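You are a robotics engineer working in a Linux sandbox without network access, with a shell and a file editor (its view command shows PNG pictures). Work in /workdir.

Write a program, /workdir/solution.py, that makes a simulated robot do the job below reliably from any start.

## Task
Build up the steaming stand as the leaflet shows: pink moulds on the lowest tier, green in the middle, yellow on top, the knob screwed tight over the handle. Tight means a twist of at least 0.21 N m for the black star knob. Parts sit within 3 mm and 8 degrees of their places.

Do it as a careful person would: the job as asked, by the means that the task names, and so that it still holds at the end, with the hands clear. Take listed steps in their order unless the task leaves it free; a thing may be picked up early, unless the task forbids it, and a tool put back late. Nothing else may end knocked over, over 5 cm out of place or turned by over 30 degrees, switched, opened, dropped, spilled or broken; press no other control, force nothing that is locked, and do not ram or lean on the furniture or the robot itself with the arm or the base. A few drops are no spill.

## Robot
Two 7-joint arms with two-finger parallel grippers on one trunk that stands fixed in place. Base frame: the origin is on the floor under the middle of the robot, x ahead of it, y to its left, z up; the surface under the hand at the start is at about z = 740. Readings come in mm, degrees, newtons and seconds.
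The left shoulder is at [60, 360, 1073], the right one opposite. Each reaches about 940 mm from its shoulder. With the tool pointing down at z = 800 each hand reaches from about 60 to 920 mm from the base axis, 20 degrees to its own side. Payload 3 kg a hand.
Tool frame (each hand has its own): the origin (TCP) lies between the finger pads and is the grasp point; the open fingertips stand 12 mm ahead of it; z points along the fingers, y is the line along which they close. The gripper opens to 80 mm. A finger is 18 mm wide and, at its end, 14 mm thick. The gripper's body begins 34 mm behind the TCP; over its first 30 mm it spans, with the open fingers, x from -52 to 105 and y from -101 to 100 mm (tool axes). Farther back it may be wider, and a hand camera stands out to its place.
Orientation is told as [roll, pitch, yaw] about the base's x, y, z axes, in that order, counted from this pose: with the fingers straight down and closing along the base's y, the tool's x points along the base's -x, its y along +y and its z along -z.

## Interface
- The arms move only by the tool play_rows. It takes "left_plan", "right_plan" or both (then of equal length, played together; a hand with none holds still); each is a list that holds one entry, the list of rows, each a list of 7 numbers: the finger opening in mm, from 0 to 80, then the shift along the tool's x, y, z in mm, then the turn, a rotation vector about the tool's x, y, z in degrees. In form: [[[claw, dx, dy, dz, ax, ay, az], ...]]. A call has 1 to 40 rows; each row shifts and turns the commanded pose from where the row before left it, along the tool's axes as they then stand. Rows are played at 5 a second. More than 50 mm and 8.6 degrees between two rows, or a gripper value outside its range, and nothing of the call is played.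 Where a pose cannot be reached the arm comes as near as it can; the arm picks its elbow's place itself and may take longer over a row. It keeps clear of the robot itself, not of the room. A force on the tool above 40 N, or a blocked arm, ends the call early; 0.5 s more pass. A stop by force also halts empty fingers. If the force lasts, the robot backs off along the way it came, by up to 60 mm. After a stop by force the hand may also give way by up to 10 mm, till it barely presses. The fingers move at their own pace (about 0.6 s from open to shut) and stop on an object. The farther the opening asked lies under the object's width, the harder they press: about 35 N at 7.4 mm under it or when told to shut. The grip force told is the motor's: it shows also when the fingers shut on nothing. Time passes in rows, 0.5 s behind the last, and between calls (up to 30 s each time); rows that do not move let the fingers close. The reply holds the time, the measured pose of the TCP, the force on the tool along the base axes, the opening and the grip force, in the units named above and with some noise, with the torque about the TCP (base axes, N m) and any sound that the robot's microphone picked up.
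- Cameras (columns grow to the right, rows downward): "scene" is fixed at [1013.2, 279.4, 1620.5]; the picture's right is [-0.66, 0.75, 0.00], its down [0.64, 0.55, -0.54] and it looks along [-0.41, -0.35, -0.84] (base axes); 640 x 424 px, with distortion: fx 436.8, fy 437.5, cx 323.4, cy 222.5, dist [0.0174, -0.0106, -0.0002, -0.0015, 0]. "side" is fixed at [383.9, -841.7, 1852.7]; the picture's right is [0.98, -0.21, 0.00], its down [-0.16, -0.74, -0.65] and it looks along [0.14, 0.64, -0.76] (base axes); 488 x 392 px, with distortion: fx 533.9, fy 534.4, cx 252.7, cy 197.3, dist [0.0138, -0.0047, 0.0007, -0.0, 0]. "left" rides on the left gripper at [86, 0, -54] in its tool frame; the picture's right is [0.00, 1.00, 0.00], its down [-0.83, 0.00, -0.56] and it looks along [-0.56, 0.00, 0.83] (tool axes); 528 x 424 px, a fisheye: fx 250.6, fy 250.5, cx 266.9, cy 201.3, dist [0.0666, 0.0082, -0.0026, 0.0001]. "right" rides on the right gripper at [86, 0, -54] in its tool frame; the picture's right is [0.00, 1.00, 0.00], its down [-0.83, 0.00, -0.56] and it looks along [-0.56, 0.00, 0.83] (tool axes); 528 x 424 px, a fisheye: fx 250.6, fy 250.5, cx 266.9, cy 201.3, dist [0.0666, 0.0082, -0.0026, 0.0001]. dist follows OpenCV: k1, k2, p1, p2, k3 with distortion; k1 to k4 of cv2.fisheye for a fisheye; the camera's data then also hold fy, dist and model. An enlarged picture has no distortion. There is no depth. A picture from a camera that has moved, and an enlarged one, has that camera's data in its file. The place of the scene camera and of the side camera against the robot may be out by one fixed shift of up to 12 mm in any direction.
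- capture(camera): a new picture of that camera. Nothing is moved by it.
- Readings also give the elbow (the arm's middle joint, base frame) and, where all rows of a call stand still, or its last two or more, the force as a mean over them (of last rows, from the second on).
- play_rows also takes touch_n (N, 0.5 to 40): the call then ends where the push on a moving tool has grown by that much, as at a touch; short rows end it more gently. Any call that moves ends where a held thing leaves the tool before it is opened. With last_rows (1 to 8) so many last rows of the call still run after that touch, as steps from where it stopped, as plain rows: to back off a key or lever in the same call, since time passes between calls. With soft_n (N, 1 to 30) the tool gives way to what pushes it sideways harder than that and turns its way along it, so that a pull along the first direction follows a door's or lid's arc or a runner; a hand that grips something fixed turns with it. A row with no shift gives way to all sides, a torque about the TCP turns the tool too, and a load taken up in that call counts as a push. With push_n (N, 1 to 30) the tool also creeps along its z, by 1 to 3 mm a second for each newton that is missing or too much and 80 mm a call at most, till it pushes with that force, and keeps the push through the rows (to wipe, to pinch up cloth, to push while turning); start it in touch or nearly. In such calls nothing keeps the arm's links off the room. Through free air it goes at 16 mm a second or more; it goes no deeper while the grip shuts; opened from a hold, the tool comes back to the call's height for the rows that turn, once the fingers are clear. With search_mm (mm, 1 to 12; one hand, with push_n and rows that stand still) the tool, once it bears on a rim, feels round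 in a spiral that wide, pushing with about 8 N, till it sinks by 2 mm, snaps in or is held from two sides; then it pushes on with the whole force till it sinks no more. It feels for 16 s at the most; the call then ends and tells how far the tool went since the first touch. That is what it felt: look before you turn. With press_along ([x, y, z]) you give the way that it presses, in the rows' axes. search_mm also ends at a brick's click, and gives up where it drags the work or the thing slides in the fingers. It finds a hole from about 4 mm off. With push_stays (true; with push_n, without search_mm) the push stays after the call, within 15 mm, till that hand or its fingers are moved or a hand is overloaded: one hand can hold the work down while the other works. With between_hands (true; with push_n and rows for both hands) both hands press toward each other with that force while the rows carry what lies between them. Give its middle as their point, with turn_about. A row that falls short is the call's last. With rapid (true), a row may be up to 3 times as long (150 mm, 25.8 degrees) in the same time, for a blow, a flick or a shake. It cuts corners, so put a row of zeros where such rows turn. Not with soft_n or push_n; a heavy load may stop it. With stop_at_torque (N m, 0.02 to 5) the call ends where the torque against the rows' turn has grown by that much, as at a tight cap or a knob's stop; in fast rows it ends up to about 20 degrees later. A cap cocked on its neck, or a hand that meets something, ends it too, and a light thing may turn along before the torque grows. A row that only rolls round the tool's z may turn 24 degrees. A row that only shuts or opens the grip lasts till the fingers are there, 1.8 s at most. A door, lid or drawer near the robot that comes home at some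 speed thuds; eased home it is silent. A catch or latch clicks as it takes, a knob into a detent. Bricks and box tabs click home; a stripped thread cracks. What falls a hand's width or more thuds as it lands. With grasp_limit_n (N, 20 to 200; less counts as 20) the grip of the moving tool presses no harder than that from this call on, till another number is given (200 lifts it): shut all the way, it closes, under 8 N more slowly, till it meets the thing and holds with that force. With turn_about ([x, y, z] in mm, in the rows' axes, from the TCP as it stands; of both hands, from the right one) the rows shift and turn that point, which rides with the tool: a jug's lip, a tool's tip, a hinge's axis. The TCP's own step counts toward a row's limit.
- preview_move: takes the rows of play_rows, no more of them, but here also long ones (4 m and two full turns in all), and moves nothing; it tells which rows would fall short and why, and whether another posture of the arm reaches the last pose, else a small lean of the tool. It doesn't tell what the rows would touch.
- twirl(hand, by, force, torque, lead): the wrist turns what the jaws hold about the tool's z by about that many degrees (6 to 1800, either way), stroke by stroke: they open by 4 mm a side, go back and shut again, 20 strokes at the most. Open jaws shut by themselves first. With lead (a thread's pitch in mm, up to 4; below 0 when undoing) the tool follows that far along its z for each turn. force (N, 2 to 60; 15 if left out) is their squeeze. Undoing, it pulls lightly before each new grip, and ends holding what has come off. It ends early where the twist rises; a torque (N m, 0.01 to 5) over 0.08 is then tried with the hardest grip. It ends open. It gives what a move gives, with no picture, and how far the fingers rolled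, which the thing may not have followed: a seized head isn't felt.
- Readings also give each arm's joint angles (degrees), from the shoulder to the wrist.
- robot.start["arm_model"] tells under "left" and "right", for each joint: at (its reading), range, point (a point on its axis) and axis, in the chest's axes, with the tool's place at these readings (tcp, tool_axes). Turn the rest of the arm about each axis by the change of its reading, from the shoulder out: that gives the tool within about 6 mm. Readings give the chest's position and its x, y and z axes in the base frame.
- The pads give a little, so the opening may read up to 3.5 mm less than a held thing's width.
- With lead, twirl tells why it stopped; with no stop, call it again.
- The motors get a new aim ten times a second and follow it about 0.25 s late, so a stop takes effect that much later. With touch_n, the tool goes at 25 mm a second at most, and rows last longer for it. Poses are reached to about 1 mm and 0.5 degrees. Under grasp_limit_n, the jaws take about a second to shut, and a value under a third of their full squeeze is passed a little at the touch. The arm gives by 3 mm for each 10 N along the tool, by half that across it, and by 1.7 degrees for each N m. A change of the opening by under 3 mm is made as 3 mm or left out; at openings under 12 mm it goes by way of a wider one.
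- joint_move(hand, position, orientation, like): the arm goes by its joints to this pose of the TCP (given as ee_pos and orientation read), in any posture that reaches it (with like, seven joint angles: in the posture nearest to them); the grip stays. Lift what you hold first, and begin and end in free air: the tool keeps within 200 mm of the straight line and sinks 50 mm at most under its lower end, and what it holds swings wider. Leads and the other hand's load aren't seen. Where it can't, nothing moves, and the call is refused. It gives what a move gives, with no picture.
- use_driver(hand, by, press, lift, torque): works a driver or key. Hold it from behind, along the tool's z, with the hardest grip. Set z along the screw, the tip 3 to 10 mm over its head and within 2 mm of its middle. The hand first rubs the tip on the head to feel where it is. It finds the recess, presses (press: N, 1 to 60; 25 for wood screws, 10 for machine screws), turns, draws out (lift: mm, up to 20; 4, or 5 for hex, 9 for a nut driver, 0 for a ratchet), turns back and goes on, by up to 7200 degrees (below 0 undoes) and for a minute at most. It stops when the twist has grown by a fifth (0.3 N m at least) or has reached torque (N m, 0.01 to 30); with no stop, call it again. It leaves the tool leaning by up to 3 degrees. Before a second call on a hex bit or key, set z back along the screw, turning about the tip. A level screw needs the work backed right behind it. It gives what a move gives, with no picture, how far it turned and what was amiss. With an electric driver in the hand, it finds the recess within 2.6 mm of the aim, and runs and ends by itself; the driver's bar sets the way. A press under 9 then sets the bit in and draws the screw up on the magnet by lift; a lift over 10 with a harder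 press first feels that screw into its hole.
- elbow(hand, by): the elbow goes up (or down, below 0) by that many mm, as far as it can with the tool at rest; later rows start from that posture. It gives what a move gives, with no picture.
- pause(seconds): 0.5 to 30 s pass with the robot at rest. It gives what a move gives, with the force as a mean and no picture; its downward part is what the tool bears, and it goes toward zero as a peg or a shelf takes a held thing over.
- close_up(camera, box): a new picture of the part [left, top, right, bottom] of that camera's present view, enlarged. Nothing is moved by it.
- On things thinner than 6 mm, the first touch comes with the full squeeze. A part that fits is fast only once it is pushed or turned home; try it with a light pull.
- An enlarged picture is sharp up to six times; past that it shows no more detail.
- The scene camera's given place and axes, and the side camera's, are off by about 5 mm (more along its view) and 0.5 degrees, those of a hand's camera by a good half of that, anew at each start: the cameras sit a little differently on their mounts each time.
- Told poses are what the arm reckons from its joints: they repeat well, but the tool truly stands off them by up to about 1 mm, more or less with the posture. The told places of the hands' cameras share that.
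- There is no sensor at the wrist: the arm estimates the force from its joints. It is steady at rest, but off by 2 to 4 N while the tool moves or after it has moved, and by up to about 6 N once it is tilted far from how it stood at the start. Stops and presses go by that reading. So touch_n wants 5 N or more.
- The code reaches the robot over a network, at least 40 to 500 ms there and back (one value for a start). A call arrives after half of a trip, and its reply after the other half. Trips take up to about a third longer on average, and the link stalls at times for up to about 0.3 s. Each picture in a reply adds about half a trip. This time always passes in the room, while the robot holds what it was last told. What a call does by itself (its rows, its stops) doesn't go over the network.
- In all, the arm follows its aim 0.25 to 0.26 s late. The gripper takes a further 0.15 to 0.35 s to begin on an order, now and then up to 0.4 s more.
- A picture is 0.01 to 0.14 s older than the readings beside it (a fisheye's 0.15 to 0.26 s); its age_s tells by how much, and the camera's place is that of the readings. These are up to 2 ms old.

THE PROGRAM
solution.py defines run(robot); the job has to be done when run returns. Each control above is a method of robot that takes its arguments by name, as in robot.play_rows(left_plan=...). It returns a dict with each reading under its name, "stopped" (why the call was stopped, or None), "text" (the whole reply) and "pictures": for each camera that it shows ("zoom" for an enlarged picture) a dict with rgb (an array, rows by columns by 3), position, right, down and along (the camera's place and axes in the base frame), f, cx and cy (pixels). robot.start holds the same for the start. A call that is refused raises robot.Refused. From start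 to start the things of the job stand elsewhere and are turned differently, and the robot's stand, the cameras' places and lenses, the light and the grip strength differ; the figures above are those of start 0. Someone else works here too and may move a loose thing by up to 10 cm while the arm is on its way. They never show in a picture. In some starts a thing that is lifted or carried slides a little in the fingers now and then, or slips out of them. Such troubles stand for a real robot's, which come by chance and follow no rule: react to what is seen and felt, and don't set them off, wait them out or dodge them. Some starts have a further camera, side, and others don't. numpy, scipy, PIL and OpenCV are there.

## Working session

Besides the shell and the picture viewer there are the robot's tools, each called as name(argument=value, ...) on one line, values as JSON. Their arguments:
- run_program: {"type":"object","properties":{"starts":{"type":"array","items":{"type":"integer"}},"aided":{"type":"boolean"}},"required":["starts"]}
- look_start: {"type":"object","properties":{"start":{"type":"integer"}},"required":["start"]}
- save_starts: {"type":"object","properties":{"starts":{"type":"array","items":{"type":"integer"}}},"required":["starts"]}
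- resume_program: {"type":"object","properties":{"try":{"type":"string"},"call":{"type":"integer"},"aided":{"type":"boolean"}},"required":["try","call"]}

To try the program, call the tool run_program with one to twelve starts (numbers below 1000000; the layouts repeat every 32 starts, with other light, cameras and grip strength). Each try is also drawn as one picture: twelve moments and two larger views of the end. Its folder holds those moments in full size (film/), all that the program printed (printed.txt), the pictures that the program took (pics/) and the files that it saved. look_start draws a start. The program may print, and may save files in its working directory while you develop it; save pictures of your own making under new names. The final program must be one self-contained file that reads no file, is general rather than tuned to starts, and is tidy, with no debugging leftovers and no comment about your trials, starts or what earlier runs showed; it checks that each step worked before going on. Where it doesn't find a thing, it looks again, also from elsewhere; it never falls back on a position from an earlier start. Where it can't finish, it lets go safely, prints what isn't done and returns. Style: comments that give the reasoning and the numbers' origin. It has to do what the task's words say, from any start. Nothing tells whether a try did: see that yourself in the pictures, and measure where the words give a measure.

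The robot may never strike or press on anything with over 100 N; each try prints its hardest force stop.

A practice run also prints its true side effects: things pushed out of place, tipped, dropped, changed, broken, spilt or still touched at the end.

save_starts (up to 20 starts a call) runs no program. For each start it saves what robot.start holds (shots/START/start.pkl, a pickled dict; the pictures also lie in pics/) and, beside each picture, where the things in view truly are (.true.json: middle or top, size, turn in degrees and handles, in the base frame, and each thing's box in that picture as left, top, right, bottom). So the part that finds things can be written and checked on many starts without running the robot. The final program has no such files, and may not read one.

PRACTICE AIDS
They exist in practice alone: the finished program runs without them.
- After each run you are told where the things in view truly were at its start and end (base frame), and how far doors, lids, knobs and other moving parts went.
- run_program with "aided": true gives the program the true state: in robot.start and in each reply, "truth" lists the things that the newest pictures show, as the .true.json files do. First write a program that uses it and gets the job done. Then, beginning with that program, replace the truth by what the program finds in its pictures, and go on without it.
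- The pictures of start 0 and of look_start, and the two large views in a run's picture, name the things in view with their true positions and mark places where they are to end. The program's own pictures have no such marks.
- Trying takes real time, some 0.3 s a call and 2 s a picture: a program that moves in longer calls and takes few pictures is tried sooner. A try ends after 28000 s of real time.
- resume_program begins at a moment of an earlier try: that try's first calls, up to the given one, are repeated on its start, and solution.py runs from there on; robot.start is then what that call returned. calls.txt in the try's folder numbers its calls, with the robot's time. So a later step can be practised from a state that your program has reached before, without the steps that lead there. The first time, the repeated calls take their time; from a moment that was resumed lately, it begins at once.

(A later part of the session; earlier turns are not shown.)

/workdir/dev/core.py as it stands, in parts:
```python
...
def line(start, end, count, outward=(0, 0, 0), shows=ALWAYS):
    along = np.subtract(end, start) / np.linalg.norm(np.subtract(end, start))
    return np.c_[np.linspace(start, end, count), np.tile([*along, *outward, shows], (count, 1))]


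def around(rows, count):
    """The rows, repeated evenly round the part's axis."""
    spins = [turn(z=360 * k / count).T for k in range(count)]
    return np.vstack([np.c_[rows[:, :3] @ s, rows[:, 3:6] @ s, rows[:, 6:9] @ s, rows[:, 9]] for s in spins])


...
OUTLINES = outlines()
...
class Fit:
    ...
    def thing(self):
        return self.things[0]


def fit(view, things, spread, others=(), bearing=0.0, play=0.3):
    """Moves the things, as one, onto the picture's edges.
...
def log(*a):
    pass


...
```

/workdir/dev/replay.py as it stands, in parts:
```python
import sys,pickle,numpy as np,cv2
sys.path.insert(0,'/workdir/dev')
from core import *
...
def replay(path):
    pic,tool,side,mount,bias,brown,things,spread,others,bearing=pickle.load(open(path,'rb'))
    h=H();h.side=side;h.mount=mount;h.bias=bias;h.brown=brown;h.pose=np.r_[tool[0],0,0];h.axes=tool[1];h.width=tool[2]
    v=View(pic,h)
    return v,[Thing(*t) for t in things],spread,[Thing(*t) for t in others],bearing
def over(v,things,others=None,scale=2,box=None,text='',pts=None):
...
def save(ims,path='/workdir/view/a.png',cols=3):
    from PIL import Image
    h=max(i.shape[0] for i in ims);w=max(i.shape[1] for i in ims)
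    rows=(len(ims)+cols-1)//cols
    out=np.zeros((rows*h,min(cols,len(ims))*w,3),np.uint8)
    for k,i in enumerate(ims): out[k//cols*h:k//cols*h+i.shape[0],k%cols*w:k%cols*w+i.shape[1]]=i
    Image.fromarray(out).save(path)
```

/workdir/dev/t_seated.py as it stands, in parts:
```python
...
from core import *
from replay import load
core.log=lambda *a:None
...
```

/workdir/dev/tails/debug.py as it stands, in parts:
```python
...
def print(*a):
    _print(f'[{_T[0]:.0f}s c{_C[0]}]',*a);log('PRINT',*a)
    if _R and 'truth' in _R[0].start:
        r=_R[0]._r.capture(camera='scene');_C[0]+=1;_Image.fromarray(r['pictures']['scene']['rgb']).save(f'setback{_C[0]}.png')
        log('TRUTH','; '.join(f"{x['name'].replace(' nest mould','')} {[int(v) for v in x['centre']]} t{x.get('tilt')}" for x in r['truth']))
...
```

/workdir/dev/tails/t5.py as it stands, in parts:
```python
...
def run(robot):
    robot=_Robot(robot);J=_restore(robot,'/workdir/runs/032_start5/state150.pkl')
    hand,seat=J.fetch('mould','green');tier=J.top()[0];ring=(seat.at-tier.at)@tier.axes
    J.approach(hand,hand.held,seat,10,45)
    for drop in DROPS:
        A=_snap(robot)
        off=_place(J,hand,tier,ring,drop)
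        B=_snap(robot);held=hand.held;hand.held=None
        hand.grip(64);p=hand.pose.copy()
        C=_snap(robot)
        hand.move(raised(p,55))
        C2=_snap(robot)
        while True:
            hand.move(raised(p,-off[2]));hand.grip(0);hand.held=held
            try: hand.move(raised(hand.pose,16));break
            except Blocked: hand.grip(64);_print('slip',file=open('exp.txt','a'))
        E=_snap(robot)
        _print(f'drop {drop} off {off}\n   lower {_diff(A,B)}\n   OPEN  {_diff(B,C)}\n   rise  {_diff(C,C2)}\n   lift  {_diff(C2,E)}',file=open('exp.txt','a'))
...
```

```bash
cd /workdir; sed -i 's/from replay import load/from replay import replay as load/' dev/t_seated.py; timeout 500 python3 dev/t_seated.py runs/032_start* 2>&1 | head -80
```

```text
ok  2_start9 301                level 0.71 off 0.2 | rock 0.69 off 0.3 dz -0.2 | free 0.88 lean 16 dz 6.6 | ang 17 h 175 s 1.00
ok  2_start5 213                level 0.69 off 0.6 | rock 0.71 off 0.5 dz -0.9 | free 0.78 lean 7 dz -1.9 | ang 34 h 244 s 0.82
ok  2_start9 175                level 0.71 off 0.5 | rock 0.71 off 0.7 dz -0.4 | free 0.79 lean 5 dz -1.2 | ang 34 h 243 s 0.74
ok  2_start8 481                level 0.64 off 1.0 | rock 0.74 off 1.0 dz -0.9 | free 0.86 lean 16 dz 7.2 | ang 17 h 175 s 1.00
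ok  2_start5 200                level 0.74 off 0.4 | rock 0.74 off 0.3 dz -0.4 | free 0.77 lean 3 dz -0.1 | ang 24 h 251 s 1.00
ok  2_start8 537                level 0.74 off 0.1 | rock 0.76 off 0.2 dz -0.4 | free 0.79 lean 3 dz -1.1 | ang 23 h 249 s 1.00
ok  2_start8 363                level 0.75 off 0.6 | rock 0.76 off 1.1 dz -0.7 | free 0.77 lean 1 dz -1.2 | ang 27 h 249 s 1.00
ok  2_start5 281 y0:dz0 t0      level 0.76 off 0.4 | rock 0.76 off 0.7 dz -0.4 | free 0.85 lean 4 dz -4.1 | ang 33 h 139 s 0.87
ok  2_start9 113                level 0.61 off 1.5 | rock 0.77 off 1.6 dz -1.6 | free 0.87 lean 5 dz -3.3 | ang 31 h 138 s 1.00
ok  _start27 92                level 0.70 off 0.8 | rock 0.78 off 0.6 dz -0.8 | free 0.90 lean 20 dz 3.9 | ang 17 h 169 s 1.00
ok  2_start9 371                level 0.77 off 0.7 | rock 0.78 off 0.7 dz -0.1 | free 0.78 lean 2 dz 0.3 | ang 25 h 238 s 1.00
ok  2_start5 199                level 0.78 off 0.3 | rock 0.79 off 0.4 dz -0.2 | free 0.83 lean 3 dz 0.2 | ang 31 h 251 s 0.90
ok  2_start8 376                level 0.79 off 0.0 | rock 0.80 off 0.1 dz -0.5 | free 0.89 lean 5 dz -0.9 | ang 34 h 241 s 0.57
ok  2_start9 84                level 0.78 off 0.2 | rock 0.80 off 0.3 dz 0.2 | free 0.82 lean 2 dz 0.4 | ang 34 h 242 s 0.59
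ok  _start27 371                level 0.81 off 0.2 | rock 0.81 off 0.2 dz -0.4 | free 0.87 lean 4 dz -0.7 | ang 19 h 242 s 0.83
ok  _start27 387                level 0.79 off 0.2 | rock 0.81 off 0.3 dz -0.4 | free 0.82 lean 1 dz -0.5 | ang 19 h 243 s 0.83
ok  _start27 157                level 0.81 off 0.7 | rock 0.81 off 0.4 dz -0.4 | free 0.82 lean 0 dz -0.5 | ang 31 h 242 s 1.00
ok  2_start8 78                level 0.80 off 0.2 | rock 0.82 off 0.4 dz -0.3 | free 0.80 lean 3 dz -1.4 | ang 23 h 248 s 1.00
ok  2_start9 174                level 0.82 off 0.1 | rock 0.82 off 0.2 dz -0.0 | free 0.84 lean 1 dz 0.1 | ang 30 h 243 s 1.00
ok  2_start8 399                level 0.81 off 0.2 | rock 0.83 off 0.6 dz -1.4 | free 0.83 lean 1 dz -1.9 | ang 18 h 241 s 1.00
ok  2_start9 407                level 0.82 off 0.3 | rock 0.83 off 0.6 dz -1.0 | free 0.89 lean 1 dz -1.5 | ang 24 h 243 s 1.00
ok  _start27 339                level 0.82 off 0.2 | rock 0.84 off 0.3 dz -0.5 | free 0.84 lean 3 dz -0.5 | ang 19 h 242 s 0.84
ok  _start27 419                level 0.82 off 0.2 | rock 0.84 off 0.3 dz -0.4 | free 0.85 lean 7 dz 0.5 | ang 19 h 242 s 0.84
ok  _start27 304                level 0.83 off 0.3 | rock 0.84 off 0.4 dz -0.3 | free 0.82 lean 3 dz -1.2 | ang 23 h 250 s 1.00
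ok  _start27 320                level 0.88 off 0.3 | rock 0.85 off 0.4 dz -0.4 | free 0.89 lean 23 dz 1.6 | ang 14 h 243 s 1.00
ok  _start27 416                level 0.86 off 0.3 | rock 0.85 off 0.3 dz -0.0 | free 0.94 lean 2 dz 0.1 | ang 14 h 250 s 1.00
ok  _start27 403                level 0.85 off 0.2 | rock 0.85 off 0.3 dz -0.4 | free 0.87 lean 3 dz -0.9 | ang 23 h 243 s 0.74
ok  _start27 336                level 0.86 off 0.2 | rock 0.86 off 0.4 dz -0.2 | free 0.91 lean 3 dz -0.3 | ang 14 h 249 s 1.00
ok  _start27 368                level 0.86 off 0.2 | rock 0.86 off 0.3 dz -0.1 | free 0.91 lean 4 dz -0.3 | ang 14 h 249 s 1.00
ok  _start27 384                level 0.87 off 0.3 | rock 0.86 off 0.4 dz -0.1 | free 0.96 lean 1 dz 0.0 | ang 14 h 250 s 1.00
ok  2_start9 372                level 0.86 off 0.4 | rock 0.86 off 0.3 dz -0.4 | free 0.86 lean 0 dz -0.6 | ang 35 h 238 s 0.88
ok  _start27 324                level 0.87 off 0.0 | rock 0.87 off 0.0 dz -0.2 | free 0.87 lean 1 dz -0.2 | ang 19 h 256 s 0.84
ok  2_start9 403                level 0.86 off 0.4 | rock 0.87 off 0.2 dz -1.1 | free 0.96 lean 5 dz -2.2 | ang 13 h 251 s 1.00
ok  _start27 370                level 0.88 off 0.1 | rock 0.88 off 0.0 dz -0.2 | free 0.94 lean 4 dz -0.1 | ang 18 h 242 s 1.00
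ok  2_start8 398                level 0.85 off 0.2 | rock 0.88 off 0.2 dz -0.7 | free 0.89 lean 2 dz -0.8 | ang 18 h 241 s 1.00
ok  _start27 158                level 0.89 off 0.1 | rock 0.89 off 0.3 dz -0.1 | free 0.92 lean 1 dz -0.5 | ang 34 h 242 s 0.65
BAD 2_start5 299 y3:dz7 t37     level 0.37 off 4.9 | rock 0.35 off 4.5 dz 1.1 | free 0.46 lean 29 dz 4.8 | ang 31 h 250 s 0.95
BAD 2_start8 337 g1:dz6 t25     level 0.39 off 2.6 | rock 0.39 off 2.4 dz 0.4 | free 0.90 lean 24 dz 3.7 | ang 29 h 249 s 0.90
BAD 2_start9 226 y1:dz6 t18     level 0.58 off 4.3 | rock 0.45 off 3.2 dz 3.2 | free 1.00 lean 16 dz 6.2 | ang 30 h 246 s 0.94
BAD 2_start9 279 y0:dz5 t21     level 0.51 off 3.6 | rock 0.51 off 3.3 dz -0.3 | free 0.73 lean 21 dz 0.9 | ang 27 h 246 s 1.00
BAD 2_start8 545 y0:dz5 t17     level 0.49 off 1.3 | rock 0.51 off 1.2 dz 0.5 | free 0.78 lean 15 dz -1.1 | ang 31 h 249 s 0.92
BAD 2_start8 177 g2:dz15 t136   level 0.27 off 4.1 | rock 0.52 off 4.4 dz 2.9 | free 0.82 lean 11 dz 1.5 | ang 11 h 182 s 1.00
BAD 2_start9 333 y3:dz6 t23     level 0.57 off 2.7 | rock 0.53 off 2.8 dz 0.0 | free 0.94 lean 22 dz 4.2 | ang 16 h 250 s 1.00
BAD 2_start5 167 g1:dz5 t16     level 0.55 off 1.9 | rock 0.60 off 1.6 dz -0.7 | free 0.99 lean 15 dz 4.1 | ang 27 h 253 s 1.00
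BAD 2_start8 199 g2:dz5 t16     level 0.54 off 1.9 | rock 0.63 off 2.5 dz -1.1 | free 0.98 lean 17 dz 4.4 | ang 14 h 182 s 1.00
BAD 2_start8 312 g0:dz6 t22     level 0.55 off 3.3 | rock 0.66 off 3.1 dz 1.1 | free 0.99 lean 23 dz 4.8 | ang 23 h 249 s 1.00
BAD 2_start8 512 y2:dz5 t14     level 0.43 off 5.7 | rock 0.67 off 5.4 dz 1.8 | free 0.98 lean 12 dz 4.3 | ang 30 h 248 s 1.00
BAD 2_start9 248 y1:dz5 t22     level 0.62 off 2.3 | rock 0.68 off 2.5 dz -1.1 | free 0.96 lean 21 dz 3.7 | ang 18 h 170 s 1.00
BAD _start27 278 y2:dz5 t16     level 0.40 off 3.1 | rock 0.70 off 2.5 dz 2.7 | free 0.99 lean 16 dz 3.6 | ang 22 h 244 s 1.00
BAD 2_start8 310 g3:dz9 t180    level 0.83 off 0.9 | rock 0.75 off 1.1 dz 0.4 | free 0.97 lean 11 dz -2.6 | ang 1 h 202 s 1.00
BAD 2_start5 127 g3:dz5 t13     level 0.74 off 2.3 | rock 0.76 off 2.1 dz 0.3 | free 0.98 lean 5 dz 5.9 | ang 5 h 188 s 1.00
BAD 2_start8 362 g3:dz9 t180    level 0.82 off 0.3 | rock 0.83 off 0.2 dz -0.6 | free 0.83 lean 0 dz -1.1 | ang 29 h 249 s 0.79
BAD 2_start5 252 y0:dz6 t20     level 0.58 off 2.0 | rock 0.86 off 3.1 dz 2.1 | free 1.00 lean 5 dz 6.3 | ang 12 h 184 s 1.00
BAD _start27 251 y2:dz5 t16     level 0.76 off 1.9 | rock 0.88 off 2.5 dz 1.4 | free 0.99 lean 18 dz 4.2 | ang 11 h 184 s 1.00
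BAD 2_start8 392 g3:dz9 t180    level 0.85 off 0.0 | rock 0.92 off 0.7 dz -2.0 | free 0.95 lean 3 dz -3.0 | ang 14 h 249 s 1.00
BAD 2_start8 374 g3:dz9 t180    level 0.79 off 0.1 | rock 0.96 off 0.3 dz -2.4 | free 0.98 lean 18 dz -0.7 | ang 13 h 241 s 1.00
BAD 2_start8 397 g3:dz9 t180    level 0.87 off 0.5 | rock 0.98 off 0.7 dz -1.7 | free 0.99 lean 2 dz -2.9 | ang 32 h 241 s 1.00
206 21 max off ok 1.5551788783264835
```

```bash
cd /workdir; grep -h "fit .* handle" runs/032_start9/log.txt runs/032_start27/log.txt runs/025_start5/log.txt| cut -c1-150; cat > /tmp/v.py <<'EOF'
import sys;sys.path.insert(0,'/workdir/dev')
from replay import *
ims=[]
for p in sys.argv[1:]:
    v,th,sp,ot,b=replay(p);f=fit(v,th,sp,ot,b);ims.append(over(v,f.things,ot,1.4,text=f'{p[-18:]} {f.match:.2f}'))
save(ims,cols=2)
EOF
n=$(grep "fit .* handle" runs/032_start9/log.txt | grep -- "-4.42" | cut -d' ' -f2); python3 /tmp/v.py runs/032_start27/fit312.pkl runs/032_start27/fit313.pkl runs/032_start9/fit$n.pkl runs/032_start27/fit315.pkl
```

```text
fit 15 right handle 1 m 0.75 s 0.79 at [563.7  -37.16 740.  ] yaw 42.48 lean 0.0 d [-0.87  0.15  0.  ]
fit 373 left handle 1 m 0.9 s 1.0 at [563.65 -38.51 740.  ] yaw 42.63 lean 0.0 d [-0.36  0.21 -0.  ]
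fit 374 left handle 1 m 0.8 s 0.85 at [676.6  -52.67 946.93] yaw 6.69 lean 0.38 d [ 0.68 -0.63 -0.06]
fit 375 left handle 1 m 0.75 s 0.87 at [676.72 -52.67 946.63] yaw 6.7 lean 1.1 d [ 0.8  -0.63 -0.36]
fit 377 left handle 1 m 0.75 s 0.79 at [710.55 -17.43 901.58] yaw 6.14 lean 0.71 d [-1.7  -0.61 -4.42]
fit 384 right handle 1 m 0.72 s 1.0 at [712.28 -16.19 906.  ] yaw 6.71 lean 0.0 d [-0.05  0.27 -0.  ]
fit 15 right handle 1 m 0.79 s 0.64 at [520.37 -15.13 740.  ] yaw 37.85 lean 0.0 d [-0.14 -0.35  0.  ]
fit 311 left handle 1 m 0.84 s 1.0 at [520.57 -17.01 740.  ] yaw 37.54 lean 0.0 d [-0.4  -0.21  0.  ]
fit 312 left handle 1 m 0.63 s 0.88 at [689.52 -16.94 943.2 ] yaw 10.16 lean 0.94 d [-0.84  0.08 -3.  ]
fit 313 left handle 1 m 0.74 s 0.88 at [690.88 -16.88 945.19] yaw 10.05 lean 1.28 d [ 0.52  0.14 -1.01]
fit 315 left handle 1 m 0.77 s 0.96 at [733.81 -42.62 905.95] yaw 5.54 lean 1.8 d [ 0.42 -0.12 -0.05]
fit 11 right handle 1 m 0.34 s 1.0 at [ 885.74 -526.21  740.  ] yaw 88.77 lean 0.0 d [ 0.3   1.09 -0.  ]
fit 12 right handle 1 m 0.24 s 0.66 at [499.23 -41.39 740.  ] yaw 90.96 lean 0.0 d [-0.21 -0.59  0.  ]
fit 15 right handle 1 m 0.34 s 1.0 at [ 288.98 -205.58  740.  ] yaw 90.13 lean 0.0 d [ 1.47 -0.59 -0.  ]
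fit 17 left handle 1 m 0.3 s 1.0 at [689.08 450.41 740.  ] yaw -1.09 lean 0.0 d [0.55 0.22 0.  ]
fit 18 left handle 1 m 0.31 s 1.0 at [558.61 392.8  740.  ] yaw 9.66 lean 0.0 d [0.08 0.1  0.  ]
fit 19 left handle 1 m 0.26 s 1.0 at [542.41 389.9  740.  ] yaw 9.73 lean 0.0 d [-2.86 -0.04  0.  ]
fit 20 left handle 1 m 0.38 s 1.0 at [290.1  190.99 740.  ] yaw 89.83 lean 0.0 d [ 0.57  0.55 -0.  ]
fit 21 left handle 1 m 0.27 s 1.0 at [247.45  31.73 740.  ] yaw 28.49 lean 0.0 d [ 0.43 -1.71 -0.  ]
fit 22 left handle 1 m 0.76 s 1.0 at [513.35  58.77 740.  ] yaw 7.58 lean 0.0 d [-0.42  0.58 -0.  ]
fit 124 left handle 1 m 0.81 s 1.0 at [514.73  59.56 740.  ] yaw 7.64 lean 0.0 d [-0.54  0.14 -0.  ]
fit 125 left handle 1 m 0.68 s 0.83 at [651.99  50.26 944.26] yaw 13.55 lean 0.48 d [-0.78 -0.69 -3.54]
fit 126 left handle 1 m 0.67 s 0.84 at [653.13  50.9  947.62] yaw 13.4 lean 0.39 d [ 0.36 -0.05 -0.18]
fit 128 left handle 1 m 0.78 s 0.96 at [700.75  31.89 906.21] yaw 12.59 lean 1.02 d [0.74 0.39 0.21]
```

View /workdir/view/a.png

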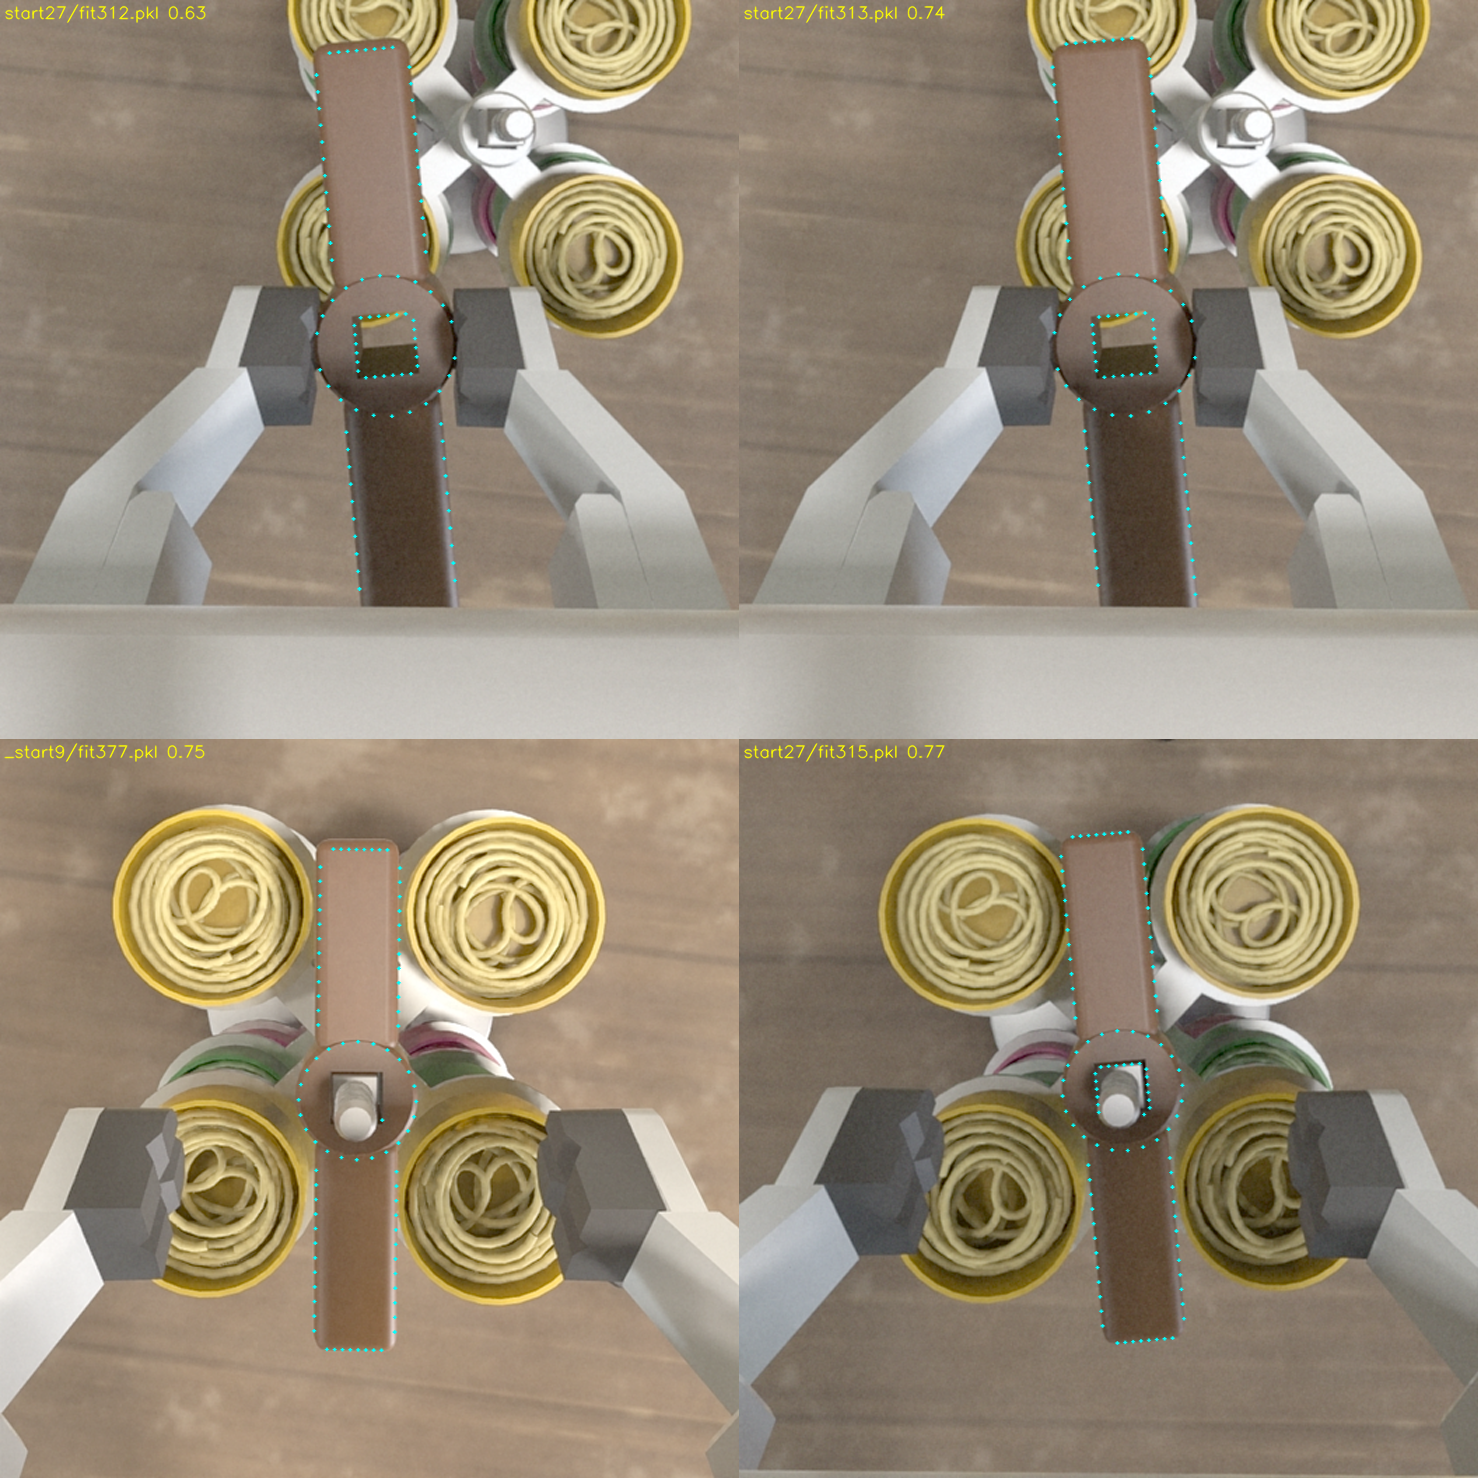

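```bash
cd /workdir; cat > /tmp/h.py <<'EOF'
import sys,re,glob;sys.path.insert(0,'/workdir/dev')
from replay import *
P=[]
for d in ['runs/032_start9','runs/032_start27','runs/025_start5','runs/032_start5','runs/032_start8']:
    for l in open(d+'/log.txt'):
        m=re.match(r'fit (\d+) \w+ handle 1 m (\S+)',l)
        if m and float(m[2])>0.55: P.append(f'{d}/fit{int(m[1]):03d}.pkl')
D=[replay(p) for p in P]
base=core.OUTLINES['handle'].copy()
for ins,z,side in [(None,0,0),(2,13.4,0),(2.4,13,0),(2,12.5,0),(2,13,1),(2.5,13,1)]:
    rows=[base]
    if ins:
        e=[line((55-ins,-6,z),(55-ins,6,z),8)]
        if side: e+=[line((16,y,z),(51,y,z),8) for y in (-8.85+ins,8.85-ins)]
        rows.append(around(np.vstack(e),2))
    core.OUTLINES['handle']=np.vstack(rows)
    out=[]
    for v,th,sp,ot,b in D:
        f=fit(v,th,sp,ot,b);out.append(f'{f.match:.2f}'+(f'({f.thing.at[2]-th[0].at[2]:+.1f})' if sp[2] else ''))
    print(ins,z,side,' '.join(out))
EOF
timeout 300 python3 /tmp/h.py
```

```text
None 0 0 0.75 0.90 0.80(-0.1) 0.75(-0.4) 0.75(-4.4) 0.72 0.79 0.84 0.63(-3.0) 0.74(-1.0) 0.77(-0.1) 0.76 0.81 0.68(-3.5) 0.67(-0.2) 0.78(+0.2) 0.75 0.66 0.77 0.63
2 13.4 0 0.68 0.84 0.83(-0.3) 0.82(-0.4) 0.64(-1.5) 0.70 0.73 0.80 0.75(-0.9) 0.76(-1.1) 0.71(+0.0) 0.66 0.84 0.69(-0.2) 0.69(-1.3) 0.64(+0.2) 0.66 0.63 0.71 0.56
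2.4 13 0 0.72 0.91 0.80(+0.1) 0.83(+0.0) 0.70(-0.5) 0.73 0.72 0.79 0.79(-0.6) 0.79(-0.8) 0.70(+0.3) 0.77 0.76 0.67(+0.0) 0.68(+0.1) 0.73(+1.0) 0.78 0.66 0.64 0.66
2 12.5 0 0.70 0.91 0.83(-0.2) 0.82(-0.2) 0.65(-1.7) 0.77 0.72 0.84 0.76(-0.8) 0.75(-1.0) 0.72(-0.9) 0.67 0.79 0.69(-0.1) 0.68(-1.2) 0.67(+0.7) 0.70 0.62 0.74 0.68
2 13 1 0.48 0.74 0.71(-0.1) 0.70(-0.3) 0.73(-1.7) 0.68 0.59 0.81 0.62(+1.2) 0.70(-1.1) 0.63(-0.7) 0.66 0.81 0.69(-0.3) 0.66(-0.5) 0.69(+0.4) 0.66 0.57 0.73 0.49
2.5 13 1 0.58 0.80 0.74(+0.4) 0.73(+0.2) 0.63(-0.3) 0.67 0.58 0.69 0.66(-0.5) 0.64(-0.5) 0.59(+0.4) 0.74 0.64 0.59(+0.3) 0.60(+0.4) 0.66(+0.5) 0.72 0.62 0.61 0.58
```

```bash
cd /workdir; grep -n "knob" runs/032_start27/log.txt | cut -c1-200 | head -8; grep -n "^== \|PRINT\|^view" runs/032_start27/log.txt | tail -22 | cut -c1-170 | head -12; grep -n "no longer where it was seen" -B7 runs/032_start8/log.txt | grep -v "play c" | cut -c1-190 | head -14;  grep -h NEWPLACE runs/032_start*/log.txt | cut -c1-150 | head -40
```

```text
38:fit 16 right knob 1 m 0.95 s 1.0 at [875.77 -57.63 740.  ] yaw 9.3 lean 0.0 d [-0.48 -0.1   0.  ]
65:== relay c41 t=98 ('knob', array([875.24, -58.26, 740.  ]))
102:== relay c56 t=129 ('knob', array([875.24, -58.26, 740.  ]))
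134:== relay c72 t=165 ('knob', array([875.24, -58.26, 740.  ]))
165:== relay c88 t=197 ('knob', array([875.24, -58.26, 740.  ]))
225:== relay c108 t=237 ('knob', array([875.24, -58.26, 740.  ]))
251:== relay c123 t=271 ('knob', array([875.24, -58.26, 740.  ]))
305:== relay c148 t=331 ('knob', array([876.07, -57.41, 740.  ]))
1038:view 379 right [ 681.4   -47.78 1070.05] missing {} cpu 0.0
1039:== inspect c442 t=930
1062:== advance c446 t=936
1063:== relay c446 t=936 ('knob', array([875.19, -57.36, 740.  ]))
1064:== relay c446 t=936 ('knob', array([875.19, -57.36, 740.  ]))
1065:PRINT Setback: no grip can put the knob on.
1067:== free_hands c447 t=936
1078:view 395 right [ 773.28  -68.78 1070.35] missing {} cpu 0.06
1079:== inspect c452 t=945
1102:== advance c456 t=951
1103:== relay c456 t=951 ('knob', array([876.67, -57.38, 740.  ]))
1104:== relay c456 t=951 ('knob', array([876.67, -57.38, 740.  ]))
234-on 0.79 [ 0.67 -0.23  0.7 ] 0.14 -0.09
235-== advance c110 t=263
236-== pick c110 t=263 right ('green mould', array([ 700.78, -171.6 ,  740.  ]))
238-   NEWPLACE c112 t=273 green nest mould [ 727. -254.  753.] tilt 0 nearest old 88.23
239-   WATCH c112 base [723. -23.] -88.0 tier:z837 t0 y0
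240-fit 92 right green mould 1 m 0.26 s 1.0 at [ 699.95 -177.19  740.  ] yaw 0.0 lean 0.0 d [ 0.42 -0.59  0.  ]
241:PRINT Setback: the green mould is no longer where it was seen.
--
602-fit 235 left green mould 1 m 0.96 s 1.0 at [764.54  15.68 808.  ] yaw -0.0 lean 0.0 d [-0.14  0.18 -0.  ]
603-seated green 0.96 1.0 1.0 0.23
604-== advance c282 t=676
605-== pick c282 t=676 left ('green mould', array([540., 200., 740.]))
607-   WATCH c284 BAD base [723. -23.] -88.0 g0:dz6 t22 dyaw0 | tier:z837 t0 y-6
608-fit 236 left green mould 1 m 0.43 s 1.0 at [540.16 196.96 740.  ] yaw 0.06 lean 0.0 d [ 1.41 -0.54 -0.  ]
   NEWPLACE c43 t=105 steaming tier [360.  59. 763.] tilt 0 nearest old 549.39
   NEWPLACE c162 t=370 green nest mould [441.  59. 753.] tilt 0 nearest old 261.55
   NEWPLACE c243 t=535 yellow nest mould [ 603. -100.  753.] tilt 0 nearest old 83.0
   NEWPLACE c286 t=625 yellow nest mould [444.  55. 753.] tilt 0 nearest old 117.89
   NEWPLACE c368 t=793 yellow nest mould [480.  81. 753.] tilt 0 nearest old 44.41
   NEWPLACE c187 t=352 green nest mould [455. -64. 753.] tilt 0 nearest old 189.03
   NEWPLACE c238 t=442 green nest mould [458. -59. 753.] tilt 0 nearest old 5.83
   NEWPLACE c340 t=640 yellow nest mould [463. -71. 753.] tilt 0 nearest old 224.41
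   NEWPLACE c112 t=273 green nest mould [ 727. -254.  753.] tilt 0 nearest old 88.23
   NEWPLACE c158 t=398 steaming tier [362. -41. 763.] tilt 0 nearest old 540.51
   NEWPLACE c169 t=424 green nest mould [540. 201. 753.] tilt 0 nearest old 120.1
   NEWPLACE c219 t=537 green nest mould [540. 195. 753.] tilt 180 nearest old 6.0
   NEWPLACE c253 t=611 green nest mould [ 483. -201.  753.] tilt 0 nearest old 43.08
   NEWPLACE c376 t=902 green nest mould [478.  93. 753.] tilt 0 nearest old 20.52
   NEWPLACE c413 t=989 green nest mould [482. 101. 753.] tilt 0 nearest old 8.94
   NEWPLACE c450 t=1076 steaming tier [420.  62. 763.] tilt 0 nearest old 118.21
   NEWPLACE c543 t=1301 yellow nest mould [481.  40. 753.] tilt 0 nearest old 139.98
   NEWPLACE c591 t=1410 yellow nest mould [484.  33. 753.] tilt 0 nearest old 7.62
   NEWPLACE c44 t=95 steaming tier [539. 239. 763.] tilt 0 nearest old 388.7
   NEWPLACE c177 t=343 green nest mould [441.   1. 753.] tilt 0 nearest old 345.35
   NEWPLACE c327 t=614 yellow nest mould [461.  22. 753.] tilt 0 nearest old 101.98
   NEWPLACE c430 t=805 yellow nest mould [465.  16. 753.] tilt 0 nearest old 7.21
```

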